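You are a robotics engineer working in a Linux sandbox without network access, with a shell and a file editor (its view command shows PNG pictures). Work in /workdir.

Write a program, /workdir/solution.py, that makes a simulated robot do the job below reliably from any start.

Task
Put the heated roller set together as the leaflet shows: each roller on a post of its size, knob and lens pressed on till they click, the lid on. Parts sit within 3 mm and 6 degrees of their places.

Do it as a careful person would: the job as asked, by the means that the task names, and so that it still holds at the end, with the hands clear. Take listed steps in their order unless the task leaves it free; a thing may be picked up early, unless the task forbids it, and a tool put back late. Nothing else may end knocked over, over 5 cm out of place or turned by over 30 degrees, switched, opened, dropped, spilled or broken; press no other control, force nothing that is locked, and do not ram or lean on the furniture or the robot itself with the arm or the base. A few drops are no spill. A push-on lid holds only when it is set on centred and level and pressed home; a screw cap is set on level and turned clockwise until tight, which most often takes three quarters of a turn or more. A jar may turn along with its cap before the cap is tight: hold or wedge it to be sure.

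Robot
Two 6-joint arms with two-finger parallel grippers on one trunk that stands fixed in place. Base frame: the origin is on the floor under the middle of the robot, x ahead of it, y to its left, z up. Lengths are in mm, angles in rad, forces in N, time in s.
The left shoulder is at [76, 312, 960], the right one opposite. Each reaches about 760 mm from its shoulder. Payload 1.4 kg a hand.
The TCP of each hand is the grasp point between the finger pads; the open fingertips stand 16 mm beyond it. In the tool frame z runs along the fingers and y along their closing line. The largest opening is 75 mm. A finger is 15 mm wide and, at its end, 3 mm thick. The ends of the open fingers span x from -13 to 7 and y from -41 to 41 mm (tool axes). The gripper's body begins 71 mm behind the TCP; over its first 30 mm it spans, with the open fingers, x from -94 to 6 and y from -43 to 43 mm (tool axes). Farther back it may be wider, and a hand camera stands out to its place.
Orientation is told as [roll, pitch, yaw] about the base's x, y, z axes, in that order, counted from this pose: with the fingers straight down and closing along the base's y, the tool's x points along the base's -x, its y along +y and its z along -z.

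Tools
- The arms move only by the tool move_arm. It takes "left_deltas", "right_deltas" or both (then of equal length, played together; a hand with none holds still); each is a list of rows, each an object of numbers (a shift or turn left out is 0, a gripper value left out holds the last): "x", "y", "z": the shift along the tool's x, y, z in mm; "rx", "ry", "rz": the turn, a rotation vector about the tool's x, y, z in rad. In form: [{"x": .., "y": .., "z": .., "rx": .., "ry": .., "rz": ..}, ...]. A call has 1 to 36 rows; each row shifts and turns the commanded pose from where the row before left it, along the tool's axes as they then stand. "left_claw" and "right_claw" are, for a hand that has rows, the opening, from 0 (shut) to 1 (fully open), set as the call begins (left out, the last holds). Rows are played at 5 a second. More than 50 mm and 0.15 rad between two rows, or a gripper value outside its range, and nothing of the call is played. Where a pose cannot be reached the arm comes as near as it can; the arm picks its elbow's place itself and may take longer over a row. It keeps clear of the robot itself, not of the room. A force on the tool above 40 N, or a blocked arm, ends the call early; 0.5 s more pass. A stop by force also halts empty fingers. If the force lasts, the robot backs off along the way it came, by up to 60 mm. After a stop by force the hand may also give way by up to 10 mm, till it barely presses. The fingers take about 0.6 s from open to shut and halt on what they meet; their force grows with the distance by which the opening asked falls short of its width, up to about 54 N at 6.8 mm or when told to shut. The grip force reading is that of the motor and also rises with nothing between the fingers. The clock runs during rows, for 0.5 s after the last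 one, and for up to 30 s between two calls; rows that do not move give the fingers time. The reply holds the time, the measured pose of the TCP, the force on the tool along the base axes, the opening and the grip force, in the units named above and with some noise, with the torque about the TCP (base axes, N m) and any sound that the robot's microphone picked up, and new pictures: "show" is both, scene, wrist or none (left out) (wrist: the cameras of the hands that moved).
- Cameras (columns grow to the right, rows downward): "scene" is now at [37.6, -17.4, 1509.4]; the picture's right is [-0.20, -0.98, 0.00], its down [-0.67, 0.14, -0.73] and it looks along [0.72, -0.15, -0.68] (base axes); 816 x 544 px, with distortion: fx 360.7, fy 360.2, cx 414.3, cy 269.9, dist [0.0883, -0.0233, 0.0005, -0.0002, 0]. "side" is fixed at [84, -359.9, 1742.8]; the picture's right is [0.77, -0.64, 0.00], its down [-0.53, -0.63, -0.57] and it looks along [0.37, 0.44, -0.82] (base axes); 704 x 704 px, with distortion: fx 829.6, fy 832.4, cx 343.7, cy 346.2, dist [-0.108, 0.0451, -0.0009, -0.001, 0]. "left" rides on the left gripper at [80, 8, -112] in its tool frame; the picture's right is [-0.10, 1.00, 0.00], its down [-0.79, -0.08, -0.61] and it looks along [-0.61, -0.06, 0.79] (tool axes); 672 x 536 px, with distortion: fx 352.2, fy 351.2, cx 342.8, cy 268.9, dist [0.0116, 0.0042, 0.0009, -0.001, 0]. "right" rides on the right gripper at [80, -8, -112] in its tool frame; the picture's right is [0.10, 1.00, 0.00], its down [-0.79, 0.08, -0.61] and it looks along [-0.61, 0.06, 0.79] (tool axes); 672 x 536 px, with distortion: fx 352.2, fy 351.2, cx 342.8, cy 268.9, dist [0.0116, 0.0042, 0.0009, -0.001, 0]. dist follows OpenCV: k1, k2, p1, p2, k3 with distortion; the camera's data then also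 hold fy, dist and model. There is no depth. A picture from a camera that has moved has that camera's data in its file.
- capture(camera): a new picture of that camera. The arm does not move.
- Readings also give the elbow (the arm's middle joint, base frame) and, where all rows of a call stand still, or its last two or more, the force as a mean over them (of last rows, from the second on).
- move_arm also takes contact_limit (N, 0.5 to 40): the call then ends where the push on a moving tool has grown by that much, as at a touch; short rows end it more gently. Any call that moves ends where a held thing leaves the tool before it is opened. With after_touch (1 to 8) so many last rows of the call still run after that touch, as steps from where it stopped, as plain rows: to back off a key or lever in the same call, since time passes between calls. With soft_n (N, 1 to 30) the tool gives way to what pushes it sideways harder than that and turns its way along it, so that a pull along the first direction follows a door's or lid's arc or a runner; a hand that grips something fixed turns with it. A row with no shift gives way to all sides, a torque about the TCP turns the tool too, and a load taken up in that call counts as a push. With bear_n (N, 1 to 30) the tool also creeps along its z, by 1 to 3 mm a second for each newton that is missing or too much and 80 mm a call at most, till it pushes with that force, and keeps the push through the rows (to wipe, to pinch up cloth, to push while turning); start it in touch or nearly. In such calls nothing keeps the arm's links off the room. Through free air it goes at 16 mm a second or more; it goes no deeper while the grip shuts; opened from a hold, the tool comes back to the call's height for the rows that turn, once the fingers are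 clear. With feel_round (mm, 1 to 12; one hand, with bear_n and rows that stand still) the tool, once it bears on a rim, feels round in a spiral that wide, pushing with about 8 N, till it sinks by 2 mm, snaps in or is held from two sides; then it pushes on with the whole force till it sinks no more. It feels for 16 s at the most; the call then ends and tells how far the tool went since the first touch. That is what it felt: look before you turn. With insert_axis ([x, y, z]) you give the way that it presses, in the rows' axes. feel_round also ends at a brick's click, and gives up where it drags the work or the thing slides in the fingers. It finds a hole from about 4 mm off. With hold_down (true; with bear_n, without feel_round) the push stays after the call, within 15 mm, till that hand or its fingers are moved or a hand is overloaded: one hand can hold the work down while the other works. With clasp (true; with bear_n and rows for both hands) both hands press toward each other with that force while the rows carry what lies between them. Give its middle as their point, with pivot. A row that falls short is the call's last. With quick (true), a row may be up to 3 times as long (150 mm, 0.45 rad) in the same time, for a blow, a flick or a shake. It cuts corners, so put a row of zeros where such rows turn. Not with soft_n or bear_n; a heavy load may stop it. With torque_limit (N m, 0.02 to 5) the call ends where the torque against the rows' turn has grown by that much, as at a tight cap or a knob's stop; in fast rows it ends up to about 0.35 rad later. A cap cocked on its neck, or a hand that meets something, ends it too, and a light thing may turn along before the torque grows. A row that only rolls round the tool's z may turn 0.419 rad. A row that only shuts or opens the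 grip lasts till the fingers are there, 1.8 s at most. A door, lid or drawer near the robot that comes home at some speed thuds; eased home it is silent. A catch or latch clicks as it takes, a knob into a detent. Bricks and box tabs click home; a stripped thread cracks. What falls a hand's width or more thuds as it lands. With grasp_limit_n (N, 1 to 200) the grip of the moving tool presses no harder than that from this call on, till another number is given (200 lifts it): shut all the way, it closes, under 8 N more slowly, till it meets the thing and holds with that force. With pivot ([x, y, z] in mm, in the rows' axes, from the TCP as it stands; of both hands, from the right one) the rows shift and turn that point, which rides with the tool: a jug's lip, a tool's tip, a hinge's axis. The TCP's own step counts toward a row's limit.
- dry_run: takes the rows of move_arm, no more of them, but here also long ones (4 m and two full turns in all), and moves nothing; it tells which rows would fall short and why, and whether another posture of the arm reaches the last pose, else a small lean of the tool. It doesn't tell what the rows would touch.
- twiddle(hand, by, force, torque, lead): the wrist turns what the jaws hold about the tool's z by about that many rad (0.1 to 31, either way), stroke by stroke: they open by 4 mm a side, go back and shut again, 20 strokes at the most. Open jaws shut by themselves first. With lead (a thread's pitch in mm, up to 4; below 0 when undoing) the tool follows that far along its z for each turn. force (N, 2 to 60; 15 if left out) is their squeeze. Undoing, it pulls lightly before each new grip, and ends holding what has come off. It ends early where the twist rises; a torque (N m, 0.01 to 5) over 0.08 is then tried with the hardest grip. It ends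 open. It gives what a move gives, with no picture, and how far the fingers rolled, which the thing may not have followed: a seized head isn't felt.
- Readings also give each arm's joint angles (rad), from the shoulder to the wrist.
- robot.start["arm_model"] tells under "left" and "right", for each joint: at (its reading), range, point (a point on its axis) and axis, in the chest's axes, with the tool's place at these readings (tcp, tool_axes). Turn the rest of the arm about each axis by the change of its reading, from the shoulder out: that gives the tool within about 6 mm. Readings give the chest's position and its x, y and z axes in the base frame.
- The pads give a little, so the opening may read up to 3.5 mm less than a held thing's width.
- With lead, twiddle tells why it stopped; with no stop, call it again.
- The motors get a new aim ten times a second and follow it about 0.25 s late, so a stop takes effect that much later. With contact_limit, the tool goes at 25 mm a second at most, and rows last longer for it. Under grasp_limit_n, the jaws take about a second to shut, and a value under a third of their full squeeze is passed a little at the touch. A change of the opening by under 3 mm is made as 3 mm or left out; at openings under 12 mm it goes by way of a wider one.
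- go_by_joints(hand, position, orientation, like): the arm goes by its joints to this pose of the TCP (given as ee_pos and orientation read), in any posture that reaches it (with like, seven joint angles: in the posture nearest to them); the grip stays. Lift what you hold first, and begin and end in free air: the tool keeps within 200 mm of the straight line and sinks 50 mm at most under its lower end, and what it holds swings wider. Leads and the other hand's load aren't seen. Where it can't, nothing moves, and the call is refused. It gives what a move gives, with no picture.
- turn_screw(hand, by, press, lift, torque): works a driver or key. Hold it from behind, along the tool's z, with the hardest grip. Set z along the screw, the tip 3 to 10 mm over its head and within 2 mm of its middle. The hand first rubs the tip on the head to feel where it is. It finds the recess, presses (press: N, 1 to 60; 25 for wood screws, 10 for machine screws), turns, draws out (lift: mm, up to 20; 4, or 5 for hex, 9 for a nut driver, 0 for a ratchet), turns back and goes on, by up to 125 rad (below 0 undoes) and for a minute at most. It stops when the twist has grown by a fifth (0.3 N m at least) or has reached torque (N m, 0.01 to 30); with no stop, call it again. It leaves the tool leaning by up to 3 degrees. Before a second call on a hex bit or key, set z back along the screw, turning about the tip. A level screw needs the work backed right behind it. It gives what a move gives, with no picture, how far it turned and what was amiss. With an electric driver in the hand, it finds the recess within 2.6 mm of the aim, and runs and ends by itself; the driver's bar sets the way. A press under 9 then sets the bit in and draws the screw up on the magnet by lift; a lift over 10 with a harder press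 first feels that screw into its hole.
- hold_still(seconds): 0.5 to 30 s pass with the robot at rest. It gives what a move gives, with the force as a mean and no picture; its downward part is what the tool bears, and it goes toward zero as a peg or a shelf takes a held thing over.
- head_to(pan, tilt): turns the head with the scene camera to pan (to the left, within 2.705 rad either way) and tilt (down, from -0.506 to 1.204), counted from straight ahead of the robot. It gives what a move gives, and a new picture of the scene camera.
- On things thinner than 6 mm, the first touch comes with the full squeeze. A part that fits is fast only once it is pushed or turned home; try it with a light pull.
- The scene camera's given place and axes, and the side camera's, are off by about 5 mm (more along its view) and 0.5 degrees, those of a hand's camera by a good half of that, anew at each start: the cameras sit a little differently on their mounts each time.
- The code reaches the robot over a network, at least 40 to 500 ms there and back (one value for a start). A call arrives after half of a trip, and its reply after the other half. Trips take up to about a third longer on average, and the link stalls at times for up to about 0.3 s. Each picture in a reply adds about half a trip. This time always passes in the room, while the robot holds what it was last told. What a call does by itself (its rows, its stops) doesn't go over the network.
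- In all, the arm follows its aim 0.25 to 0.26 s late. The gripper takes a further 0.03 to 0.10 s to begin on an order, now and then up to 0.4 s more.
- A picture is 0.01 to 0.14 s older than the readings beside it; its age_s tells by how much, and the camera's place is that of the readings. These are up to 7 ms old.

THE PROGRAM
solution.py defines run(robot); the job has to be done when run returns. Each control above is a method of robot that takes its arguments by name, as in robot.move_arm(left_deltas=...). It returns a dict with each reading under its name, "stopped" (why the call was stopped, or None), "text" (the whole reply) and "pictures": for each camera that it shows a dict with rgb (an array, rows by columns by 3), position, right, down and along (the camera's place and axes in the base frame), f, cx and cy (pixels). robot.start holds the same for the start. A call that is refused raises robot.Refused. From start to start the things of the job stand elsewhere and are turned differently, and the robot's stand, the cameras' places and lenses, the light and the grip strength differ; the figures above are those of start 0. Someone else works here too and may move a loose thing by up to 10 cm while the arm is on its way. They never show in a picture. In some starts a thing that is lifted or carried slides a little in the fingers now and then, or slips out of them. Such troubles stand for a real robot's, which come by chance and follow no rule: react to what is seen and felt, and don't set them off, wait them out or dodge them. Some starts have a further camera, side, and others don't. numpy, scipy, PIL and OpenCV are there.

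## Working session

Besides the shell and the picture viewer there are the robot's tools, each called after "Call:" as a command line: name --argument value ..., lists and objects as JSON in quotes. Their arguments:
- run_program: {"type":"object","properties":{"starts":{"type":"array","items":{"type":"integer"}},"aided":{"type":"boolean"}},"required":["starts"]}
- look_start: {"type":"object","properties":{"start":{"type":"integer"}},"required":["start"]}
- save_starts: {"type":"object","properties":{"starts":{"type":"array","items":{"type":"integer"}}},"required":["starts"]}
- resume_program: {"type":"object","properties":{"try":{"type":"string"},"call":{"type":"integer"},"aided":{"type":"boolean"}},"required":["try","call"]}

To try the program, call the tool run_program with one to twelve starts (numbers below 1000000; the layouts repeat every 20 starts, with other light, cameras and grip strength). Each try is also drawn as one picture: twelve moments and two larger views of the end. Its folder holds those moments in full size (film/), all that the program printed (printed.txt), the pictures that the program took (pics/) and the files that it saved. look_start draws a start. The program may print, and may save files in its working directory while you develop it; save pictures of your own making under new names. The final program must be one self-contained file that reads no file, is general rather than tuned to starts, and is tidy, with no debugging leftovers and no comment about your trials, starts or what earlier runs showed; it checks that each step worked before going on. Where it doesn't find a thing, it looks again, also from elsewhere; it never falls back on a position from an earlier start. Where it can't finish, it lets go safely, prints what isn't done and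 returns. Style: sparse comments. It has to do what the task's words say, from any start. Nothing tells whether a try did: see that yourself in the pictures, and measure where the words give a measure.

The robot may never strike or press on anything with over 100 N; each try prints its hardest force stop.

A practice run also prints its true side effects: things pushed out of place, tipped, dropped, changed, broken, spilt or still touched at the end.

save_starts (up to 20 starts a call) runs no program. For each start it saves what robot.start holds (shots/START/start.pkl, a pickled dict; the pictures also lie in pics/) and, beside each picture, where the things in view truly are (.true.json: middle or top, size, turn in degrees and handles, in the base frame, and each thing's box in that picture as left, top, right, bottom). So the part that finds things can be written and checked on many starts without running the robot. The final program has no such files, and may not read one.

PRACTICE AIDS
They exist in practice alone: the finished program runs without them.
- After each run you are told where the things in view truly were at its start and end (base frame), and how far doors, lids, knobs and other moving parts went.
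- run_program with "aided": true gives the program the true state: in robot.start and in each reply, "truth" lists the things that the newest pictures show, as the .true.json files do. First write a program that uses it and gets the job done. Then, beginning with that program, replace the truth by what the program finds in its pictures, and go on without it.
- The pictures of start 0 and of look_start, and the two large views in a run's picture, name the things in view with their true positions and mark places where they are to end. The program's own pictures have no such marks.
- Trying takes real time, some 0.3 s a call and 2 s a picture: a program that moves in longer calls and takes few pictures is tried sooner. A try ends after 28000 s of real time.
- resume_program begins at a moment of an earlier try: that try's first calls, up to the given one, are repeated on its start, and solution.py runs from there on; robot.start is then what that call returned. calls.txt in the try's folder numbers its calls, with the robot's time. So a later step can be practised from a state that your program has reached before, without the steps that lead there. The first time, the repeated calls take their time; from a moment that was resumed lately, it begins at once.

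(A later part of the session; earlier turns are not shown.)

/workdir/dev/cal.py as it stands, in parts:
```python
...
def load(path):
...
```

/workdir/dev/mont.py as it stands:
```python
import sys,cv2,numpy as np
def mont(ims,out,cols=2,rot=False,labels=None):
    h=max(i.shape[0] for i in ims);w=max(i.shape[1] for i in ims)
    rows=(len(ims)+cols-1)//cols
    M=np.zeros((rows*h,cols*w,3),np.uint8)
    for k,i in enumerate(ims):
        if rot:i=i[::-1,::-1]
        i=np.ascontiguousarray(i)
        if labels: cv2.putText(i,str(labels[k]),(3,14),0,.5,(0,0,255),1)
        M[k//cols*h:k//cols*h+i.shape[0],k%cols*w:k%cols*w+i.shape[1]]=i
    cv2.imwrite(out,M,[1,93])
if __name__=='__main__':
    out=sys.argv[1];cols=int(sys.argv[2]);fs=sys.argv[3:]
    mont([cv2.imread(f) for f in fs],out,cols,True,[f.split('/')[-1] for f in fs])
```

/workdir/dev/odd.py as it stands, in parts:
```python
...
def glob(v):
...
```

```bash
cd /workdir; cat dev/eng.py; cat dev/cal.py
```

```text
import numpy as np,cv2
from scipy.spatial.transform import Rotation as Rot
def rv(v): return Rot.from_rotvec(v).as_matrix()
def lg(R): return Rot.from_matrix(R).as_rotvec()
def ramp(x,a,b): return np.clip((x-a)/(b-a),0,1)
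HUES={'purple':(260,28,.2,.3),'pink':(338,17,.2,.3),'teal':(177,16,.3,.42),'yellow':(43,9,.52,.64),'red':(2,16,.55,.7),'green':(138,28,.1,.17),'violet':(255,55,.07,.13)}
def member(rgb,kind):
    sh=rgb.shape[:-1]
    hsv=cv2.cvtColor(np.ascontiguousarray(rgb,np.float32).reshape(-1,1,3),cv2.COLOR_RGB2HSV).reshape(*sh,3)
    h,s,v=hsv[...,0],hsv[...,1],hsv[...,2]
    if kind=='white': return ramp(s,.27,.15)*ramp(v,.3,.45)
    if kind=='black': return ramp(v,.42,.3)*ramp(s,.3,.2)
    c,w,s0,s1=HUES[kind]
    return ramp(abs((h-c+180)%360-180),w*1.25,w*.75)*ramp(s,s0,s1)*ramp(v,.06,.12)
class View:
    def __init__(s,p):
        rgb=p['rgb'];a=cv2.resize(rgb,None,fx=.25,fy=.25,interpolation=cv2.INTER_AREA).reshape(-1,3).astype(np.float32)+1
        lo,hi=a.min(1),a.max(1);ok=(lo>.66*hi)&(hi<250);ok&=lo>=np.percentile(lo[ok],88)
        s.rgb=rgb;s.im=cv2.GaussianBlur(rgb/np.median(a[ok],0).astype(np.float32),(0,0),.7)
        U,_,V=np.linalg.svd(np.array([p['right'],p['down'],p['along']],float).T);s.R=U@V;s.t=np.array(p['position'],float)
        s.f=np.array([p['f'],p['fy']]);s.c=np.array([p['cx'],p['cy']]);s.k=np.array(p['dist'],float);s.mask=None
    def pix(s,c):
        q=c[...,:2]/np.maximum(c[...,2:],1e-3);x,y=q[...,0],q[...,1];r=np.minimum(x*x+y*y,4);k=s.k
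        g=1+r*(k[0]+r*(k[1]+r*k[4]))
        return np.stack([x*g+2*k[2]*x*y+k[3]*(r+2*x*x),y*g+2*k[3]*x*y+k[2]*(r+2*y*y)],-1)*s.f+s.c
    def proj(s,X): return s.pix((np.asarray(X,float)-s.t)@s.R)
    def at(s,u):
        u=u.astype(np.float32);sh=u.shape[:-1]
        return cv2.remap(s.im,u.reshape(sh[0],-1,2),None,cv2.INTER_LINEAR,borderMode=cv2.BORDER_REPLICATE).reshape(*sh,3)
def circle(c,r,n,kind,own=-1,sign=1):
    a=(np.arange(n)+.5)*2*np.pi/n;N=np.c_[np.cos(a),np.sin(a),0*a]
    return np.array(c)+r*N,np.c_[-N[:,1],N[:,0],0*a],sign*N,kind,own
def flanks(c,r,z0,z1,n,eye,kind,own=-1):
    d=eye[:2]-c[:2];b=np.arctan2(d[1],d[0]);w=np.arccos(min(r/np.hypot(*d),1))
    a=np.repeat([b-w,b+w],n);N=np.c_[np.cos(a),np.sin(a),0*a]
    P=np.c_[c[0]+r*N[:,0],c[1]+r*N[:,1],np.tile(np.linspace(z0,z1,n),2)]
    return P,np.tile([0,0,1.],(2*n,1)),N,kind,own
def line(a,b,n,N,kind,own=-1):
    a,b=np.array(a,float),np.array(b,float);t=(np.arange(n)+.5)/n
    return a+t[:,None]*(b-a),np.tile((b-a)/np.linalg.norm(b-a),(n,1)),np.tile(np.array(N,float),(n,1)),kind,own
def hidden(P,eye,solids,own):
    d=eye-P;hid=np.zeros(len(P),bool)
    for i,S in enumerate(solids):
        m=np.where(own==i,-.35,1.2)
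        with np.errstate(all='ignore'):
            ta,tb=(S[-2]-m-P[:,2])/d[:,2],(S[-1]+m-P[:,2])/d[:,2]
            lo,hi=np.maximum(np.minimum(ta,tb),0),np.minimum(np.maximum(ta,tb),1)
            if len(S)==5:
                q=P[:,:2]-S[:2];A=(d[:,:2]**2).sum(1);B=(q*d[:,:2]).sum(1);D=np.sqrt(B*B-A*((q*q).sum(1)-(S[2]+m)**2))
                lo,hi=np.maximum(lo,(-B-D)/A),np.minimum(hi,(-B+D)/A)
            else:
                for k in(0,1):
                    ta,tb=(S[2*k]-m-P[:,k])/d[:,k],(S[2*k+1]+m-P[:,k])/d[:,k]
                    lo,hi=np.maximum(lo,np.minimum(ta,tb)),np.minimum(hi,np.maximum(ta,tb))
        hid|=hi>lo
    return hid
def search(v,u,n,kinds,L):
    s=np.arange(-L-3,L+3.01,.5);t=np.c_[-n[:,1],n[:,0]]
    U=u[:,None]+s[None,:,None]*n[:,None]
    I=(v.at(U)+v.at(U+1.2*t[:,None])+v.at(U-1.2*t[:,None]))/3
    g=np.linalg.norm(I[:,2:]-I[:,:-2],axis=2)
    a,b=I[:,1:-9],I[:,9:-1];gm,g0,gp=g[:,3:-5],g[:,4:-4],g[:,5:-3];ss=s[5:-5]
    va,vb=a.mean(2),b.mean(2);rel=g0/(va+vb+.15)
    sc=(g0>=gm)*(g0>gp)*rel/(rel+.05)*(rel>.015)*np.exp(-.5*(ss/(.6*L))**2)
    for k in set(kinds):
        m=kinds==k
        if k=='bright': w=ramp((va-vb)[m]/(va+vb)[m],.01,.08)
        elif k=='dark': w=ramp((vb-va)[m]/(va+vb)[m],.01,.08)
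        elif k=='any': w=1
        else: w=ramp(member(a[m],k)-member(b[m],k),.05,.5)
        sc[m]*=w
    j=sc.argmax(1);i=np.arange(len(u))
    off=ss[j]+.25*(gm[i,j]-gp[i,j])/np.minimum(gm[i,j]-2*g0[i,j]+gp[i,j],-1e-6)
    return u+off[:,None]*n,sc[i,j]
from eng import *
import pickle,sys
from mont import mont
D=dict(deck=782,x0=631,x1=691,y0=230,y1=180,y2=136,rr0=16,rr1=13,rr2=10,rp0=11,rp1=7.5,rp2=4.5,rt0=8,rt1=4.5,top=834,
 sx=578,sy=236,so=10.5,si=7.5,sh=8,kx=578,ky=100,kr=3,kh=10,cx=661,cy=92,co=23,ci=21,ch=10,rx0=601,rx1=721,ry0=55,ry1=265,rh=6,rw=2,
 d0=11.5,d1=8,d2=6,c0=19,c1=15.5,c2=12.5,b0=18,b1=14.5,b2=11.5,rtop=811,cap=3,mx0=425,my0=-235,my1=285,
 nx=553,ny=-140,nr=13,nt=766,lx=563,ly=-200,lr=7,lt=767,ux=503,uy=-197,ur=19,ui=16,ut=793,hx0=653,hx1=669,hy0=-140,hy1=-80,hz=838,lz=824)
RY=[257,187,119,55,-45,-103]
for i,y in enumerate(RY): D[f'qx{i}']=503;D[f'qy{i}']=y
COL=['purple','pink','teal']
def model(D,eye):
    E=[];S=[];z=D['deck']
    def add(n,e):E.append((n,)+e)
    for k in range(3):
        for x in(D['x0'],D['x1']):
            c=np.array([x,D[f'y{k}'],z]);o=len(S);S.append(np.array([*c[:2],D[f'rp{k}'],z,D['top']]))
            add('ring',circle(c,D[f'rr{k}'],36,COL[k]))
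            add('post',flanks(c,D[f'rp{k}'],z+12,D['top']-8,8,eye,'any',o))
            if k<2:add('ptop',circle([*c[:2],D['top']],D[f'rt{k}'],14,'any',o))
    o=len(S);S.append(np.array([D['sx'],D['sy'],D['so'],z,z+D['sh']]))
    def half(e,c,far):
        P,T,N,k,o=e;f=(P-c)[:,:2]@(eye-c)[:2]*(1 if far else -1)>0
        return P,T,np.where(f[:,None],np.nan,N),k,o
    def arc(c,r,n,kind,o,far,sign=1):
        c=np.array(c,float);b=np.arctan2(*(eye-c)[1::-1])+(np.pi if far else 0);a=b+np.linspace(-1.2,1.2,n);N=np.c_[np.cos(a),np.sin(a),0*a]
        return c+r*N,np.c_[-N[:,1],N[:,0],0*a],sign*N,kind,o
    add('sock',arc([D['sx'],D['sy'],z+D['sh']],D['so'],12,'black',o,1));add('sock',arc([D['sx'],D['sy'],z],D['so'],12,'black',o,0))
    add('sock',flanks(np.array([D['sx'],D['sy']]),D['so'],z+2,z+D['sh']-2,2,eye,'black',o))
    add('socki',arc([D['sx'],D['sy'],z+D['sh']],D['si'],10,'black',o,0,-1))
    add('shaft',flanks(np.array([D['kx'],D['ky']]),D['kr'],z+2,z+7,4,eye,'dark'));add('shaft',arc([D['kx'],D['ky'],z],D['kr'],4,'dark',-1,0))
    c=[D['cx'],D['cy'],z+D['ch']]
    add('cupo',circle(c,D['co'],30,'bright'));add('cupi',circle(c,D['ci'],30,'bright',sign=-1))
    x0,x1,y0,y1,h,w=D['rx0'],D['rx1'],D['ry0'],D['ry1'],z+D['rh'],D['rw']
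    add('rimfar',line([x1,y0,h],[x1,y1,h],30,[1,0,0],'white'));add('rimr',line([x0,y0,h],[x1,y0,h],20,[0,-1,0],'bright'));
    add('rimn',line([x0,y0,h],[x0,y1,h],30,[-1,0,0],'bright'))
    add('rimfi',line([x1-w,y0,h],[x1-w,y1,h],30,[-1,0,0],'bright'));add('rimri',line([x0,y0+w,h],[x1,y0+w,h],20,[0,1,0],'bright'));add('rimli',line([x0,y1-w,h],[x1,y1-w,h],20,[0,-1,0],'bright'))
    S.append(np.array([554,722,50,270,748,z-2.]))
    for i in range(6):
        k=i//2;c=np.array([D[f'qx{i}'],D[f'qy{i}'],D['rtop']]);o=len(S);S.append(np.array([*c[:2],D[f'b{k}'],748,D['rtop']]))
        add('disc',circle(c,D[f'd{k}'],30,COL[k],o));add('cap',arc(c,D[f'c{k}'],14,'white',o,1));add('capb',arc(c-[0,0,D['cap']],D[f'c{k}'],14,'white',o,0))
        add('body',flanks(c,D[f'b{k}'],756,802,8,eye,COL[k],o))
    add('mat',line([D['mx0'],-220,748],[D['mx0'],270,748],40,[-1,0,0],'green'))
    c=np.array([D['nx'],D['ny'],D['nt']]);o=len(S);S.append(np.array([*c[:2],D['nr'],748,D['nt']]))
    add('knob',flanks(c,D['nr'],751,762,5,eye,'violet',o));add('knob',arc(c,D['nr']-1,8,'violet',o,1));add('knob',arc([*c[:2],748],D['nr'],8,'violet',o,0))
    c=np.array([D['lx'],D['ly'],D['lt']]);add('lens',flanks(c,D['lr'],754,760,3,eye,'red'))
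    c=np.array([D['ux'],D['uy'],D['ut']]);o=len(S);S.append(np.array([*c[:2],D['ur'],748,D['ut']]))
    add('cup',flanks(c,D['ur'],755,787,8,eye,'yellow',o));add('cup',arc(c,D['ur'],10,'yellow',o,1))
    a,b,c,d,h,l=[D[k] for k in('hx0','hx1','hy0','hy1','hz','lz')]
    add('hand',line([b,c,h],[b,d,h],12,[1,0,0],'dark'));add('hand',line([a,c,l],[a,d,l],12,[0,0,-1],'dark'))
    add('hand',line([a if eye[1]>c else b,c,l],[a if eye[1]>c else b,c,h],4,[0,-1,0],'dark'));add('hand',line([a if eye[1]<d else b,d,l],[a if eye[1]<d else b,d,h],4,[0,1,0],'dark'))
    add('hand',line([a,c,h if eye[1]>c else l],[b,c,h if eye[1]>c else l],4,[0,-1,0],'dark'));add('hand',line([a,d,h if eye[1]<d else l],[b,d,h if eye[1]<d else l],4,[0,1,0],'dark'))
    S.append(np.array([604,718,-210,-10,748,l-2.]))
    n=[len(e[1]) for e in E]
    return [np.vstack([e[i] for e in E]) for i in(1,2,3)]+[np.repeat([e[i] for e in E],n) for i in(4,5,0)]+[S]
def measure(v,D,L,only=None):
    P,T,N,K,O,names,S=model(D,v.t)
    u=v.proj(P);t=v.proj(P+.1*T)-u;t/=np.linalg.norm(t,axis=1)[:,None]+1e-9;n=np.c_[-t[:,1],t[:,0]]
    n*=np.sign(((v.proj(P+.1*N)-u)*n).sum(1))[:,None]
    ok=(((P-v.t)@v.R)[:,2]>25)&(u>6).all(1)&(u<[665,529]).all(1)&~hidden(P,v.t,S,O)
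    if only: ok&=np.isin(names,only)
    i=np.where(ok)[0];i=i[v.mask[u[i,1].astype(int),u[i,0].astype(int)]]
    if not len(i): return i,u[i],u[i],u[i,0],P,names
    m,sc=search(v,u[i],n[i],K[i],L);g=sc>.1
    return i[g],m[g],n[i][g],sc[g],P,names
def jac(v,P,n):
    c=(P-v.t)@v.R;z=c[:,2];a=n*v.f/z[:,None];g=np.c_[a,-(a*c[:,:2]).sum(1)/z]@v.R.T
    return np.c_[np.cross(g,P-v.t),-g],g
def solve(v,D,Ls,only=None):
    R0,t0=v.R.copy(),v.t.copy()
    for L in Ls:
        i,m,n,sc,P,_=measure(v,D,L,only)
        if len(i)<10:return 0
        for _ in range(4):
            e=((v.proj(P[i])-m)*n).sum(1);J,_=jac(v,P[i],n);w=sc/(1+(e/(L/4))**2)/(L/3)**2
            pr=np.array([300.]*3+[.01]*3);d=-np.linalg.solve(J.T@(J*w[:,None])+np.diag(pr),J.T@(w*e)+pr*np.r_[lg(v.R@R0.T),v.t-t0])
            v.R=rv(d[:3])@v.R;v.t=v.t+d[3:]
    return (abs(e)<1).sum()
def coarse(v,D):
    X=[];K=[]
    for k in range(3):
        for x in(D['x0'],D['x1']):
            for a in(2.2,3.14,4.1):X.append([x+(D[f'rr{k}']-2.5)*np.cos(a),D[f'y{k}']+(D[f'rr{k}']-2.5)*np.sin(a),D['deck']]);K.append(k)
    for i in range(6):
        for z in(811,811,780):X.append([503,RY[i],z]);K.append(i//2)
    X+=[[563,-200,758]]*3+[[503,-197,770]]*2;K+=[3]*3+[4]*2
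    X=np.array(X);K=np.array(K);M=np.array([cv2.GaussianBlur(member(v.im,k),(0,0),4)**.5 for k in COL+['red','yellow']])
    best=(-1,);R=v.R
    for a in np.arange(-.14,.141,.01):
      for b in np.arange(-.08,.081,.01):
        v.R=R@rv([a,b,0]);u=v.proj(X).astype(int);ok=(u>0).all(1)&(u<[672,536]).all(1)
        s=M[K[ok],u[ok,1],u[ok,0]].sum()
        if s>best[0]:best=(s,v.R)
    v.R=best[1]
def draw(v,D,S=2):
    im=cv2.resize(v.rgb[:,:,::-1],None,fx=S,fy=S,interpolation=cv2.INTER_CUBIC)
    i,m,n,sc,P,_=measure(v,D,2)
    for k,u in enumerate(v.proj(P)):
        if abs(u).max()<2000:cv2.circle(im,tuple(((u+.5)*S-.5).round().astype(int).tolist()),1,(0,255,0) if k in i else (0,0,255),-1)
    return im
def load(path):
    L=pickle.load(open(path,'rb'));V=[]
    for h in('left','right'):
        ps=[r for n,hh,r in L if hh==h and h in r.get('pictures',{})]
        if not ps:continue
        st=np.array([r['pictures'][h]['rgb'].max(2) for r in ps]);m=np.percentile(st,80,axis=0)<85;m[:195]=0
        for r in ps:
            v=View(r['pictures'][h]);v.mask=cv2.dilate(m.astype(np.uint8),np.ones((9,9)))==0;v.r=r;v.h=h;v.R0=v.R.copy();v.t0=v.t.copy();v.path=path;V.append(v)
    return V
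def ba(V,D,L,free):
    H=np.zeros((len(free),)*2);G=np.zeros(len(free));st=[];ES={}
    for v in V:
        i,m,n,sc,P,names=measure(v,D,L);e=((v.proj(P[i])-m)*n).sum(1);J,g=jac(v,P[i],n);w=sc/(1+(e/(L/4))**2)
        B=np.array([((model({**D,k:D[k]+.1},v.t)[0][i]-P[i])*g).sum(1)/.1 for k in free]).T
        A=np.linalg.inv(J.T@(J*w[:,None])+np.diag([300.]*3+[.01]*3));C=J.T@(B*w[:,None]);b=J.T@(w*e)
        H+=B.T@(B*w[:,None])-C.T@A@C;G+=B.T@(w*e)-C.T@A@b;st.append((A,C,b))
        for nm,x in zip(names[i],e):ES.setdefault(nm,[]).append(x)
    pr=np.array([300 if k[0]=='q' else .3 for k in free]);G+=pr*np.array([D[k]-D0[k] for k in free])
    d=-np.linalg.solve(H+np.diag(pr),G)
    for k,x in zip(free,d):D[k]+=x
    for v,(A,C,b) in zip(V,st):
        x=-A@(b+C@d);v.R=rv(x[:3])@v.R;v.t=v.t+x[3:]
    return {str(k):(len(x),round(float(np.median(x)),2),round(float(np.median(np.abs(x))),2)) for k,x in ES.items()}
D0=dict(D)
if __name__=='__main__':
    V=load('../runs/005_start1/log.pkl')+load('../runs/005_start3/log.pkl')
    for v in V:
        coarse(v,D);v.n=solve(v,D,[16,12,8,6,4,3],['ring','disc','body','sock','cup','lens','cap','knob'])
    print([int(v.n) for v in V])
    G=[v for v in V if v.n>90]
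    free=[k for k in D if k not in('rtop',)]
    for L in [6,5,4,4,3,3,2,2]:
        es=ba(G,D,L,free)
        for v in G:v.n=solve(v,D,[L,3])
    print(es);print({k:round(float(x),1) for k,x in D.items()})
    pickle.dump((D,V),open('cal.pkl','wb'))
    mont([draw(V[i],D)[:640] for i in(45,72)],'../v/a.jpg',1,True)
```

```bash
cd /workdir; cat dev/mont.py dev/t1.py dev/err.py dev/fing.py; ls runs/007_start3 runs/005_start1 shots/0; cat shots/0/pics/*scene*.true.json 2>/dev/null | head -c 3000
```

```text
import sys,cv2,numpy as np
def mont(ims,out,cols=2,rot=False,labels=None):
    h=max(i.shape[0] for i in ims);w=max(i.shape[1] for i in ims)
    rows=(len(ims)+cols-1)//cols
    M=np.zeros((rows*h,cols*w,3),np.uint8)
    for k,i in enumerate(ims):
        if rot:i=i[::-1,::-1]
        i=np.ascontiguousarray(i)
        if labels: cv2.putText(i,str(labels[k]),(3,14),0,.5,(0,0,255),1)
        M[k//cols*h:k//cols*h+i.shape[0],k%cols*w:k%cols*w+i.shape[1]]=i
    cv2.imwrite(out,M,[1,93])
if __name__=='__main__':
    out=sys.argv[1];cols=int(sys.argv[2]);fs=sys.argv[3:]
    mont([cv2.imread(f) for f in fs],out,cols,True,[f.split('/')[-1] for f in fs])
def run(robot):
    L=Arm(robot,'left')
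    rng=np.random.default_rng(0)
    L.move(pose([450,250,980],tool_axes(.7,-.1)))
    for k in range(8):
        p=vec(650,180,900)+rng.uniform(-30,30,3)*[1,1,.5]
        G=pose(p,tool_axes(45*DEG,-.2))
        for i in range(6):
            L.move(G,rest=3);e=L.reading[:3,3]-p
            print(k,i,e,rotvec(G[:3,:3].T@L.reading[:3,:3])/DEG,(L.trail*1000).round().astype(int).tolist())
            if norm(e)<.5:break
    for i in range(10):
        G=shifted(G,[0,0,-3]);L.move(G,rest=2);print('down',L.reading[:3,3]-G[:3,3],L.force)
    L.grip(0)
    G=pose([560,330,900],tool_axes(25*DEG,0));L.move(G)
    G=pose([560,330,775],tool_axes(25*DEG,0));L.move(G,step=15);L.move(G)
    for i in range(26):
        G=shifted(G,[0,0,-3]);r=L.play([shifted(L.command,[0,0,-3 if i<14 else -6])],3)
        print('press',L.command[:3,3],L.reading[:3,3],rotvec(G[:3,:3].T@L.reading[:3,:3])/DEG,L.force,r['left_ft_torque'],((L.inverse(L.command,L.q)[0]-L.q)*1000).round())
        if r['stopped']:break
    L.move(pose([560,330,800],tool_axes(25*DEG,0)),learn=False)
    L.move(pose([560,330,770],tool_axes(25*DEG,0)),step=10)
    r=L.play([shifted(L.command,[0,0,-2*k]) for k in range(1,25)],0,contact_limit=5);print(r['text'])
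    r=L.play([],3);print(L.reading[:3,3],L.force)
    r=L.play([],15,bear_n=20,insert_axis=list(L.reading[:3,:3].T@-UP));print(r['text'])
    r=L.play([],3);print(L.reading[:3,3],L.force)
from cal import *
from kin import *
np.set_printoptions(precision=2,suppress=True,linewidth=170)
D,V=pickle.load(open('cal.pkl','rb'))
for s in(1,3):
  st=pickle.load(open(f'../shots/{s}/start.pkl','rb'))
  for h in('left','right'):
    K=Kin(st,h);G=[v for v in V if v.h==h and f'start{s}' in v.path and v.n>90]
    rows=[]
    for v in G:
        p=np.array(v.r[h+'_ee_pos']);R=rpy(v.r[h+'_orientation']);q=np.array(v.r[h+'_joint angles'])
        Q=v.R@v.R0.T;dp=v.t+Q@(p-v.t0)-p
        a,B,P,A=K.fk(q,True)
        rows.append((q,P,A,p,R,np.r_[dp,lg(Q)],v))
        if s==1 and len(rows)%2:print(s,h,p,'dp',dp,'dR(tool)',np.degrees(R.T@lg(Q)),'fk',a-p)
    def design(r,mode):
        q,P,A,p,R,_,v=r
        J=np.vstack([np.cross(A,p-P).T,A.T]);M=np.zeros((6,6));M[:3,:3]=R;M[3:,3:]=R;M[:3,3:]=np.cross(R.T,p-v.t0).T
        cols=[J,M]
        if mode>0:
            cols.append(J[:,1:4]*np.array([np.cross(p-P[i],[0,0,-1])@A[i]/500 for i in(1,2,3)]))
        if mode>1: cols.append(J*(q[K.idx]-K.at[K.idx]))
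        if mode>2: cols.append(np.eye(6))
        return np.hstack(cols)
    W=np.array([1,1,1,200,200,200.])
    for mode in(0,1,2,3):
        A=np.vstack([design(r,mode)*W[:,None] for r in rows]);b=np.concatenate([r[5]*W for r in rows])
        pr=np.r_[[1/.05]*6,[1/3]*3,[1/.006]*3,[1/.03]*9,[1/10]*3,[1/.05]*3][:A.shape[1]]*.4
        x=np.linalg.solve(A.T@A+np.diag(pr**2),A.T@b);e=(b-A@x).reshape(-1,6)
        print(s,h,mode,'rms mm',e[:,:3].std(0),'deg',np.degrees(e[:,3:].std(0)/200),'q',np.degrees(x[:6]),x[6:9],np.degrees(x[9:12]),np.degrees(x[12:15]))
from eng import *
from kin import rpy
import pickle
np.set_printoptions(precision=1,suppress=True,linewidth=170)
L=[r for n,h,r in pickle.load(open('../runs/006_start3/log.pkl','rb')) if n=='fing'][:4]
for h in('left','right'):
  print(h)
  V=[]
  for r in L:
    v=View(r['pictures'][h]);R=rpy(r[h+'_orientation']);v.t=R.T@(v.t-r[h+'_ee_pos']);v.R=R.T@v.R;V.append(v)
  print(V[0].t,V[0].R.T.round(3).tolist())
  for ph in [30,31,32,33,34,36,38,40,43,46,50,54,57]:
    d=np.array([-np.sin(np.radians(ph)),0,np.cos(np.radians(ph))]);ys=np.arange(-.95,.95,.001);E=[]
    for v in V:
        g=v.at(v.proj(v.t+100*(d+ys[:,None]*[0,1,0]))[None])[0].mean(1)<.55
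        e=np.where(g[1:]!=g[:-1])[0];E.append(ys[e])
    if all(len(e)==4 for e in E):
        E=np.array(E);o=np.array([r[h+'_opening'] for r in L])/2;out=[]
        for k in range(4):
            sg=-1 if k<2 else 1;a,b=np.polyfit(sg*o,E[:,k],1);rho=1/a
            out.append(V[0].t+rho*(d+[0,b,0]))
        print(ph,*out)
    else: print(ph,[len(e) for e in E])
runs/005_start1:
calls.txt
film
film.png
log.pkl
pics
printed.txt
solution.py

runs/007_start3:
calls.pkl
calls.txt
film
film.png
pics
printed.txt
solution.py

shots/0:
pics
start.pkl
{"time_s": 0.0, "things": [{"name": "large roller", "centre": [503.0, 257.0, 779.0], "size": [38.0, 38.0, 63.0], "yaw": 180.0, "tilt": 0, "foot_top_z": [748.0, 811.0], "box": [226, 377, 255, 409]}, {"name": "large roller", "centre": [503.0, 187.0, 779.0], "size": [38.0, 38.0, 63.0], "yaw": 180.0, "tilt": 0, "foot_top_z": [748.0, 811.0], "box": [263, 370, 289, 402]}, {"name": "medium roller", "centre": [503.0, 119.0, 779.0], "size": [31.0, 31.0, 63.0], "yaw": 180.0, "tilt": 0, "foot_top_z": [748.0, 811.0], "box": [298, 366, 318, 393]}, {"name": "medium roller", "centre": [503.0, 55.0, 779.0], "size": [31.0, 31.0, 63.0], "yaw": 180.0, "tilt": 0, "foot_top_z": [748.0, 811.0], "box": [329, 361, 346, 388]}, {"name": "small roller", "centre": [503.0, -45.0, 779.0], "size": [25.0, 25.0, 63.0], "yaw": 180.0, "tilt": 0, "foot_top_z": [748.0, 811.0], "box": [376, 354, 388, 378]}, {"name": "small roller", "centre": [503.0, -103.0, 779.0], "size": [25.0, 25.0, 63.0], "yaw": 180.0, "tilt": 0, "foot_top_z": [748.0, 811.0], "box": [401, 349, 412, 374]}, {"name": "pin cup", "centre": [503.0, -197.0, 774.0], "size": [38.0, 38.0, 53.0], "yaw": 180.0, "tilt": 0, "foot_top_z": [748.0, 801.0], "box": [436, 344, 454, 368]}, {"name": "roller lid", "centre":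 [661.0, -110.0, 793.0], "size": [200.0, 114.0, 90.0], "yaw": -90.0, "tilt": 0, "foot_top_z": [748.0, 838.0], "box": [357, 281, 439, 341]}, {"name": "heat knob", "centre": [553.0, -140.0, 757.0], "size": [26.0, 26.0, 18.0], "yaw": 180.0, "tilt": 0, "foot_top_z": [748.0, 766.0], "box": [412, 341, 422, 353]}, {"name": "lamp lens", "centre": [563.0, -200.0, 758.0], "size": [14.0, 14.0, 20.0], "yaw": 180.0, "tilt": 0, "foot_top_z": [748.0, 767.0], "box": [436, 336, 443, 344]}, {"name": "hair towel", "centre": [576.0, 576.0, 763.0], "corners": [[682.0, 479.0, 748.0], [667.0, 660.0, 745.0], [465.0, 712.0, 745.0], [480.0, 556.0, 754.0]], "top_z": 810.0, "own_corners": [[556.0, 567.0, 745.0], [682.0, 479.0, 748.0], [667.0, 660.0, 745.0], [465.0, 712.0, 745.0]], "lies_open": 0.33, "box": [10, 347, 156, 476]}]}
```

View /workdir/start0/pics/000_side.png

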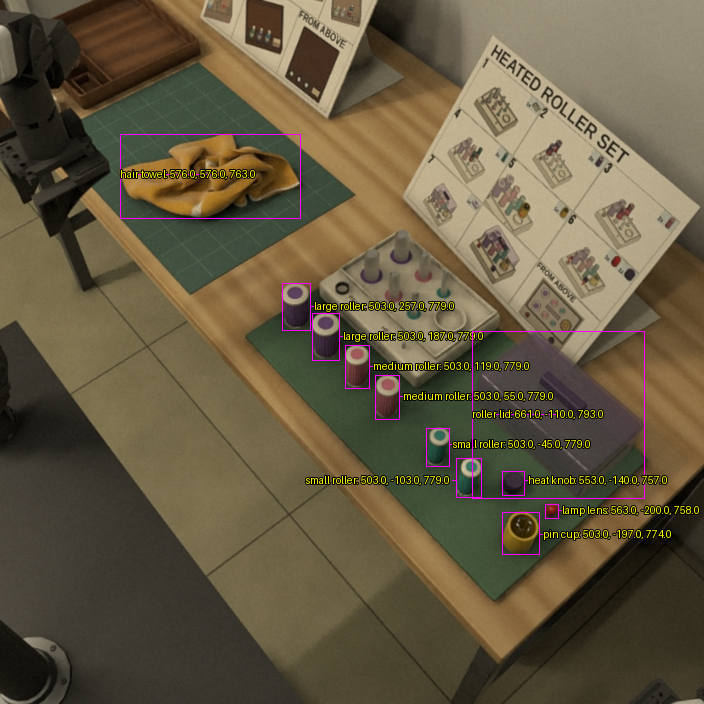

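```bash
cd /workdir; python3 - <<'E'
import json,glob,pickle
import numpy as np
for s in range(20):
    d={}
    for f in glob.glob(f'shots/{s}/pics/*.true.json'):
        for t in json.load(open(f))['things']:
            d[(t['name'],tuple(t['centre']))]=t.get('yaw')
    st=pickle.load(open(f'shots/{s}/start.pkl','rb'))
    print(s,len(d),[ (k[0][:6],k[1][:2],v) for k,v in sorted(d.items()) if k[0] in('roller lid','lamp lens','pin cup')],list(st['pictures']),np.round(st['left_ee_pos']),np.round(st['right_ee_pos']),st['chest position'])
E
cat runs/007_start3/printed.txt | tail -30
```

```text
0 11 [('lamp l', (563.0, -200.0), 180.0), ('pin cu', (503.0, -197.0), 180.0), ('roller', (661.0, -110.0), -90.0)] ['scene', 'right', 'left', 'side'] [256. 473. 976.] [ 270. -454. 1020.] [0.2, 0.0, 960.3]
1 12 [('lamp l', (563.0, -200.0), 180.0), ('pin cu', (503.0, -197.0), 180.0), ('roller', (661.0, -110.0), -90.0)] ['scene', 'right', 'left', 'side'] [ 295.  155. 1007.] [ 272. -452. 1024.] [-0.1, -0.2, 960.0]
2 11 [('lamp l', (563.0, -200.0), 180.0), ('pin cu', (503.0, -197.0), 180.0), ('roller', (661.0, -110.0), -90.0)] ['scene', 'right', 'left', 'side'] [ 255.  471. 1030.] [ 270. -453.  977.] [0.1, 0.0, 960.0]
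3 11 [('lamp l', (563.0, -200.0), 180.0), ('pin cu', (503.0, -197.0), 180.0), ('roller', (661.0, -110.0), -90.0)] ['scene', 'right', 'left', 'side'] [254. 472. 975.] [ 268. -451.  975.] [-0.2, 0.0, 960.1]
4 11 [('lamp l', (563.0, -200.0), 180.0), ('pin cu', (503.0, -197.0), 180.0), ('roller', (661.0, -110.0), -90.0)] ['scene', 'right', 'left', 'side'] [255. 473. 976.] [ 268. -453.  977.] [-0.0, 0.0, 960.0]
5 12 [('lamp l', (563.0, -200.0), 180.0), ('pin cu', (503.0, -197.0), 180.0), ('roller', (661.0, -110.0), -90.0)] ['scene', 'right', 'left', 'side'] [337. 208. 978.] [ 270. -454.  976.] [-0.0, 0.2, 960.1]
6 11 [('lamp l', (563.0, -200.0), 180.0), ('pin cu', (503.0, -197.0), 180.0), ('roller', (661.0, -110.0), -90.0)] ['scene', 'right', 'left', 'side'] [255. 473. 976.] [ 268. -450.  975.] [0.1, 0.2, 960.0]
7 11 [('lamp l', (563.0, -200.0), 180.0), ('pin cu', (503.0, -197.0), 180.0), ('roller', (661.0, -110.0), -90.0)] ['scene', 'right', 'left', 'side'] [ 254.  470. 1025.] [ 268. -452.  974.] [0.0, -0.0, 960.1]
8 11 [('lamp l', (563.0, -200.0), 180.0), ('pin cu', (503.0, -197.0), 180.0), ('roller', (661.0, -110.0), -90.0)] ['scene', 'right', 'left', 'side'] [256. 473. 978.] [ 268. -451.  975.] [0.1, -0.1, 959.8]
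9 12 [('lamp l', (563.0, -200.0), 180.0), ('pin cu', (503.0, -197.0), 180.0), ('roller', (661.0, -110.0), -90.0)] ['scene', 'right', 'left', 'side'] [ 284.  175. 1031.] [ 270. -453.  976.] [-0.1, 0.1, 960.0]
10 12 [('lamp l', (563.0, -200.0), 180.0), ('pin cu', (503.0, -197.0), 180.0), ('roller', (661.0, -110.0), -90.0)] ['scene', 'right', 'left', 'side'] [291. 165. 979.] [ 270. -451. 1004.] [-0.1, 0.2, 960.0]
11 12 [('lamp l', (563.0, -200.0), 180.0), ('pin cu', (503.0, -197.0), 180.0), ('roller', (661.0, -110.0), -90.0)] ['scene', 'right', 'left', 'side'] [ 292.  160. 1010.] [ 270. -453. 1017.] [-0.0, 0.2, 960.0]
12 11 [('lamp l', (563.0, -200.0), 180.0), ('pin cu', (503.0, -197.0), 180.0), ('roller', (661.0, -110.0), -90.0)] ['scene', 'right', 'left', 'side'] [252. 470. 975.] [ 272. -455.  976.] [-0.1, -0.0, 960.1]
13 11 [('lamp l', (563.0, -200.0), 180.0), ('pin cu', (503.0, -197.0), 180.0), ('roller', (661.0, -110.0), -90.0)] ['scene', 'right', 'left', 'side'] [254. 472. 976.] [ 272. -455.  976.] [-0.2, 0.1, 960.2]
14 11 [('lamp l', (563.0, -200.0), 180.0), ('pin cu', (503.0, -197.0), 180.0), ('roller', (661.0, -110.0), -90.0)] ['scene', 'right', 'left', 'side'] [ 255.  472. 1002.] [ 270. -452. 1019.] [-0.1, 0.0, 960.0]
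15 11 [('lamp l', (563.0, -200.0), 180.0), ('pin cu', (503.0, -197.0), 180.0), ('roller', (661.0, -110.0), -90.0)] ['scene', 'right', 'left', 'side'] [ 254.  471. 1008.] [ 270. -452.  977.] [-0.0, -0.1, 960.0]
16 12 [('lamp l', (563.0, -200.0), 180.0), ('pin cu', (503.0, -197.0), 180.0), ('roller', (661.0, -110.0), -90.0)] ['scene', 'right', 'left', 'side'] [339. 200. 979.] [ 268. -452.  976.] [-0.0, 0.1, 960.0]
17 12 [('lamp l', (563.0, -200.0), 180.0), ('pin cu', (503.0, -197.0), 180.0), ('roller', (661.0, -110.0), -90.0)] ['scene', 'right', 'left', 'side'] [294. 159. 978.] [ 268. -452. 1000.] [0.1, 0.0, 960.0]
18 11 [('lamp l', (563.0, -200.0), 180.0), ('pin cu', (503.0, -197.0), 180.0), ('roller', (661.0, -110.0), -90.0)] ['scene', 'right', 'left', 'side'] [254. 471. 977.] [ 271. -454. 1026.] [0.1, 0.0, 959.9]
19 12 [('lamp l', (563.0, -200.0), 180.0), ('pin cu', (503.0, -197.0), 180.0), ('roller', (661.0, -110.0), -90.0)] ['scene', 'right', 'left', 'side'] [294. 160. 978.] [ 271. -452.  977.] [-0.0, 0.2, 960.0]
chest axes: [[1.0, 0.0, 0.0001], [0.0, 1.0, 0.0], [-0.0001, 0.0, 1.0]]
head pan, tilt: [-0.012, 0.941]
stops so far: 1, the hardest at 40 N
stopped in row 12 (left hand): the force on the tool changed by as much as was asked; the commanded pose now lies on the row's line, as far along as the tool got
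[559.8 329.8 753.8] [-1.1 -0.2  1.9]
clock: 133.4
left_ee_pos: [560.1, 330.2, 751.2]
left_orientation: [-0.003, -0.428, 0.004]
left_force: [-13.8, 0.0, 19.8]
left_mean force: [-8.72, -0.53, 14.07]
left_ft_torque: [0.03, 0.02, -0.04]
left_opening: 0.0
left_grasp_force: 0.0
left_joint angles: [-0.065, 0.906, 0.0, 1.466, 0.34, 1.543, -0.056]
left_elbow: [287.0, 315.1, 1123.0]
right_ee_pos: [268.1, -451.4, 974.5]
right_orientation: [-0.007, 0.01, -0.012]
right_force: [0.2, -0.3, -0.4]
right_mean force: [0.09, 0.08, -0.08]
right_ft_torque: [-0.01, -0.01, -0.02]
right_opening: 75.0
right_grasp_force: 0.0
right_joint angles: [-0.536, 0.091, 0.0, 1.756, 1.302, 1.581, -0.525]
right_elbow: [98.1, -322.0, 1223.0]
left joints allow a turn about the tool's z of: [1.92, -2.094]
chest position: [-0.4, -0.2, 960.2]
chest axes: [[1.0, 0.0, 0.0006], [0.0, 1.0, 0.0002], [-0.0006, -0.0002, 1.0]]
head pan, tilt: [-0.012, 0.941]
stops so far: 1, the hardest at 40 N
[560.1 330.2 751.2] [-13.2  -1.1  20.8]
```

```bash
cd /workdir; cat dev/idf.py | head -40; head -62 runs/007_start3/printed.txt; cat runs/004_start1/solution.py | head -60
```

```text
from kin import *
np.set_printoptions(precision=3,suppress=True,linewidth=170)
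st=pickle.load(open('../shots/3/start.pkl','rb'));h='left';K=Kin(st,h)
L=[r for n,_,r in pickle.load(open('../runs/006_start3/log.pkl','rb')) if n!='fing']
O=[];T=[]
for r in L:
    q=np.array(r[h+'_joint angles']);qm,_=K.ik(np.array(r[h+'_ee_pos']),rpy(r[h+'_orientation']),q);qc,_=K.ik(*r['cmd'],q)
    a,B,P,A=K.fk(qm,True);J=np.vstack([np.cross(A,a-P).T/1000,A.T])
    O.append((qc-qm)[K.idx]);T.append(J.T@np.r_[r.get(h+'_mean force',r[h+'_force']),r[h+'_ft_torque']])
O=np.array(O);T=np.array(T)
for j in range(6):print(j,np.polyfit(O[:,j],T[:,j],1),O[:,j].min().round(4),O[:,j].max().round(4),np.corrcoef(O[:,j],T[:,j])[0,1].round(2))
print((O*1000).round(0)[::3].T)
# offsets against direction of travel in the slow tours
for s in(1,3):
  st=pickle.load(open(f'../shots/{s}/start.pkl','rb'));LL=pickle.load(open(f'../runs/005_start{s}/log.pkl','rb'))
  import re
  cm=[re.match(r'\d+ (\[.*?\]) (\S+) (\S+)',l).groups() for l in open(f'../runs/005_start{s}/printed.txt')]
  for h in('left','right'):
    K=Kin(st,h);prev=None;O=[];S=[];T=[]
    for (n,hh,r),c in zip(LL,cm):
        if hh!=h:continue
        q=np.array(r[h+'_joint angles']);qm,_=K.ik(np.array(r[h+'_ee_pos']),rpy(r[h+'_orientation']),q);qc,_=K.ik(np.array(eval(c[0]),float),rpy([0,-np.radians(float(c[1])),np.radians(float(c[2]))]),q)
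        a,B,P,A=K.fk(qm,True);J=np.vstack([np.cross(A,a-P).T/1000,A.T])
        if prev is not None:O.append((qc-qm)[K.idx]);S.append((qc-prev)[K.idx]);T.append(J.T@np.r_[r[h+'_mean force'],r[h+'_ft_torque']])
        prev=qc
    O=np.array(O)*1000;S=np.array(S);T=np.array(T)
    print(s,h,[(round(O[S[:,j]>.04,j].mean(),1).item(),round(O[S[:,j]>.04,j].std(),1).item(),round(O[S[:,j]<-.04,j].mean(),1).item(),round(O[S[:,j]<-.04,j].std(),1).item()) for j in range(6)])
    print('  kp',np.array([np.polyfit(O[:,j]/1000,T[:,j],1) for j in range(6)]).T)
0 0 [-1.2 -0.9  4.1] [ 0.  -0.3  0. ] [[-3, -22, -25, -12, -11, -9], [4, 28, 6, 13, 13, 9]]
0 1 [0.7 1.  2.4] [ 0.1 -0.2 -0. ] [[0, -22, -23, -12, -8, -7], [4, 31, 6, 11, 13, 9]]
0 2 [-0.3 -0.4 -1.9] [0.  0.2 0. ] [[0, -22, -23, -12, -8, -7], [3, 27, 7, 11, 13, 9]]
0 3 [ 0.5  1.7 -0.2] [-0.4  0.  -0.1] [[1, -23, -23, -12, -8, -7], [3, 27, 7, 11, 13, 9]]
0 4 [-0.3 -0.4 -0.2] [-0. -0.  0.] [[1, -22, -23, -9, -9, -7], [2, 27, 3, 11, 13, 9]]
0 5 [ 0.1 -0.5 -0.7] [0.  0.1 0.2] [[0, -22, -20, -9, -8, -7], [2, 24, 3, 10, 13, 9]]
1 0 [ 1.1 -1.7  3.6] [ 0.1 -0.2 -0. ] [[-2, -22, -20, -18, -9, -10], [2, 24, 16, 10, 13, 9]]
1 1 [-1.3 -1.3 -1.9] [0.2 0.2 0. ] [[-4, -22, -20, -16, -9, -11], [2, 24, 10, 10, 13, 9]]
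1 2 [ 0.2 -0.4  0.4] [-0.1 -0.1  0.2] [[-6, -22, -20, -16, -9, -11], [2, 24, 10, 11, 10, 9]]
1 3 [ 0.4 -0.2  1.5] [-0.  -0.1 -0.1] [[-6, -22, -20, -16, -9, -11], [2, 24, 10, 8, 10, 6]]
1 4 [-0.7  1.  -2.5] [0.1 0.2 0.2] [[-6, -22, -20, -12, -9, -6], [2, 23, 3, 8, 10, 6]]
1 5 [-0.6  0.2 -0.9] [-0.   0.   0.1] [[-6, -20, -26, -12, -9, -6], [2, 23, 3, 12, 9, 8]]
2 0 [-0.5 -0.2 -0.8] [-0.  -0.3 -0. ] [[-6, -20, -44, -12, -10, -6], [2, 30, 3, 29, 9, 8]]
2 1 [1.1 0.3 4.7] [ 0.  -0.4  0. ] [[-5, -20, -36, -12, -8, -4], [2, 34, 3, 23, 9, 8]]
2 2 [-0.2 -1.2 -1.7] [-0.  -0.2  0.1] [[-5, -20, -36, 2, -8, -4], [-1, 36, -9, 23, 7, 7]]
2 3 [-0.1  0.4 -1.1] [-0.   0.1 -0.2] [[-4, -20, -35, 2, -8, -4], [-1, 34, -9, 22, 7, 7]]
2 4 [ 2.8 -0.8  5.9] [-0.  -0.7 -0.1] [[-4, -20, -35, -1, -8, -7], [-1, 34, -9, 22, 7, 7]]
2 5 [ 2.2 -1.   2.9] [ 0.2 -0.3  0. ] [[-4, -20, -35, -8, -8, -6], [-1, 29, 8, 22, 7, 7]]
3 0 [0.3 0.8 1.6] [ 0.1 -0.3 -0. ] [[-2, -20, -42, -8, -5, -6], [-1, 35, 8, 29, 7, 7]]
3 1 [ 1.  -0.1  2.3] [-0. -0. -0.] [[-2, -20, -27, -8, -5, -6], [-1, 31, 8, 18, 6, 7]]
3 2 [-0.1 -0.8  1.7] [0.2 0.1 0. ] [[-2, -20, -27, -17, -3, -5], [-1, 31, 17, 18, 6, 7]]
3 3 [-3.1  1.  -6.2] [-0.   0.7 -0. ] [[-1, -19, -27, -11, -3, -5], [-1, 31, -3, 18, 6, 7]]
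3 4 [-0.4  0.4 -2.3] [0.  0.2 0. ] [[-1, -19, -29, -11, -3, -5], [0, 29, -3, 19, 6, 8]]
3 5 [ 1.2 -0.3  3.8] [ 0.1 -0.3 -0. ] [[-1, -18, -19, -11, -3, -5], [0, 29, -3, 14, 8, 7]]
4 0 [-0.5 -0.8  0. ] [0.4 0.  0.2] [[-1, -18, -22, -11, -3, -5], [0, 30, -3, 15, 14, 12]]
4 1 [-0.2  0.5 -1.3] [-0.2  0.4 -0.2] [[-1, -18, -9, -11, -3, -5], [0, 23, -3, 1, 10, 7]]
4 2 [ 0.3 -0.2  0.3] [-0.1  0.1 -0.2] [[-1, -23, -9, -20, -4, -10], [0, 23, 9, 1, 10, 7]]
5 0 [ 1.   0.7 -1.8] [-0.3 -0.   0.2] [[-2, -28, -9, -15, -11, -6], [0, 23, 9, 1, 10, 7]]
5 1 [0.1 0.5 0.6] [-0.1 -0.2  0. ] [[-2, -25, -9, -15, -11, -6], [0, 23, 9, 7, 10, 8]]
5 2 [ 0.2 -0.1 -0.4] [-0.  0. -0.] [[-2, -25, -8, -15, -12, -6], [0, 21, 9, 7, 10, 7]]
6 0 [-3.1  1.5 -3.2] [0.3 0.7 0. ] [[-2, -25, -18, -20, -12, -6], [3, 23, 9, 7, 17, 10]]
6 1 [1.1 0.9 1.4] [-0.3 -0.3 -0.2] [[-2, -25, -18, -15, -12, -6], [4, 25, 9, 7, 12, 7]]
6 2 [ 0.6 -0.4  1.3] [ 0.1 -0.2 -0. ] [[-2, -25, -18, -15, -11, -7], [4, 26, 9, 8, 12, 7]]
6 3 [-0.1  0.8  0.1] [-0.2  0.   0. ] [[-2, -25, -18, -15, -11, -6], [4, 26, 8, 8, 9, 7]]
6 4 [ 0.  -0.2 -0.2] [ 0.1  0.  -0. ] [[-2, -25, -17, -15, -10, -6], [4, 26, 8, 8, 9, 7]]
7 0 [ 1.6 -2.1  4.3] [-0.  -0.7  0.1] [[-6, -20, -17, -15, -13, -7], [4, 26, 11, 14, 9, 7]]
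7 1 [-1.8 -0.2 -2.3] [0.2 0.4 0.2] [[-6, -20, -17, -15, -10, -5], [4, 26, 4, 13, 9, 7]]
7 2 [-0.6  1.6 -1.3] [-0.1  0.3 -0.1] [[-6, -20, -17, -15, -10, -5], [4, 26, 4, 13, 8, 6]]
7 3 [ 1.2 -1.4  3.2] [ 0.  -0.4  0. ] [[-6, -18, -17, -15, -10, -5], [2, 26, 4, 13, 8, 6]]
7 4 [1.9 0.1 0.6] [ 0.2 -0.4  0. ] [[-4, -18, -17, -15, -5, -2], [2, 23, 8, 13, 8, 6]]
7 5 [-0.4 -1.1  0.4] [0.2 0.  0.1] [[-4, -18, -17, -15, -5, -2], [1, 23, 9, 12, 12, 7]]
down [1.4 0.6 2.5] [ 0.1 -0.1  0.8]
down [-0.6 -0.1 -1. ] [0.1 0.1 1.5]
down [-0.7  0.9 -0.4] [-0.7 -0.1  1.4]
down [0.4 0.9 0.1] [-0.2 -0.1  1.4]
down [ 0.3 -0.5  0.6] [ 0.4 -0.2  1.2]
down [-1.   0.5 -0.8] [ 0.2 -0.2  1.1]
down [-0.7  0.4 -2.4] [-4.   0.9  0.1]
down [0.6 0.1 1.5] [ 0.4 -0.   1. ]
down [ 1.1 -0.1  3.2] [0.6 0.1 1.6]
down [-0.6 -0.3 -1.4] [0.5 0.  1.3]
press [561.7 330.9 777.9] [560.2 330.7 773.5] [-0.1 -0.2  0.4] [ 2.6 -0.3 -0.5] [0.0, 0.03, 0.04] [ -3. -13.   9. -10. -10.  -4.]
press [561.7 330.9 774.9] [561.3 330.6 773.7] [-0.1 -0.5  0.5] [ 2.2 -0.1 -0.1] [0.02, 0.05, 0.02] [ -3.  -7.  11. -13.  -8.  -3.]
press [561.7 330.9 771.9] [562.6 331.  773.5] [-0.2 -0.9  0.5] [ 1.9 -0.   0.1] [0.0, 0.02, 0.02] [ -3.  -1.  10. -11. -10.  -3.]
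press [561.7 330.9 768.9] [563.6 331.4 773.3] [-0.2 -1.1  0.5] [ 1.4 -0.2  0.4] [0.01, 0.05, 0.02] [ -2.   4.  13. -14.  -9.  -2.]
press [561.7 330.9 765.9] [564.4 331.2 772.9] [-0.2 -1.5  0.5] [ 1.2 -0.1  0.8] [0.03, 0.06, 0.02] [ -3.  10.  10. -12.  -9.  -3.]
press [561.7 330.9 762.9] [566.  331.6 772.9] [-0.2 -1.8  0.6] [ 0.9 -0.1  0.8] [0.01, 0.06, 0.03] [ -2.  14.  14. -16. -10.  -1.]
press [561.7 330.9 759.9] [567.  331.5 772.8] [-0.2 -2.2  0.6] [ 0.6 -0.1  0.9] [-0.01, 0.02, -0.01] [ -2.  23.  10. -11.  -9.  -1.]
press [561.7 330.9 756.9] [567.5 331.4 771.5] [-0.3 -2.3  0.5] [ 0.1 -0.2  1.5] [0.02, 0.05, 0.06] [ -3.  25.  12. -15. -10.  -2.]
press [561.7 330.9 753.9] [567.7 331.5 767.4] [-0.3 -2.3  0.5] [ 0.2 -0.3  1.2] [-0.01, 0.07, 0.05] [ -3.  23.  12. -13. -10.  -2.]
press [561.7 330.9 750.9] [567.8 331.4 764.8] [-0.3 -2.3  0.5] [ 0.2 -0.1  1.3] [0.01, 0.05, 0.05] [ -3.  23.  12. -14. -10.  -2.]
press [561.7 330.9 747.9] [567.  331.4 760.8] [-0.2 -2.1  0.6] [-0.1 -0.1  1. ] [0.01, 0.05, 0.0] [ -3.  22.  11. -14. -10.  -1.]
import pickle, numpy as np
def run(robot):
    log=[]
    def show(n,r,hand):
        print(n,r['clock'],r[hand+'_ee_pos'],r[hand+'_orientation'],r[hand+'_force'],r['stopped'],r[hand+'_joint angles'])
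        log.append((n,hand,r))
    def cap():
        r=robot.capture(camera=h);p=r['pictures'][h];print('cap',r['text'][:80],p['position'],p['along'],p['age_s']);log.append(('cap',h,r))
    h='right'
    for p,o in [([450,-200,1000],[0,-0.3,0.2]),([640,-110,900],[0,-0.6,0.3]),([520,-120,900],[0,-0.4,0.3])]:
        r=robot.go_by_joints(hand=h,position=p,orientation=o);show('go',r,h)
        for i in range(6): cap()
        r=robot.hold_still(seconds=2);show('hold',r,h)
        cap()
    for d in [{'y':20},{'y':-20},{'z':-20},{'z':20},{'x':20},{'x':-20}]:
        r=robot.move_arm(right_deltas=[d]*2,show='wrist');show('mv'+str(d),r,h)
        for i in range(2): cap()
    pickle.dump(log,open('log.pkl','wb'))
```

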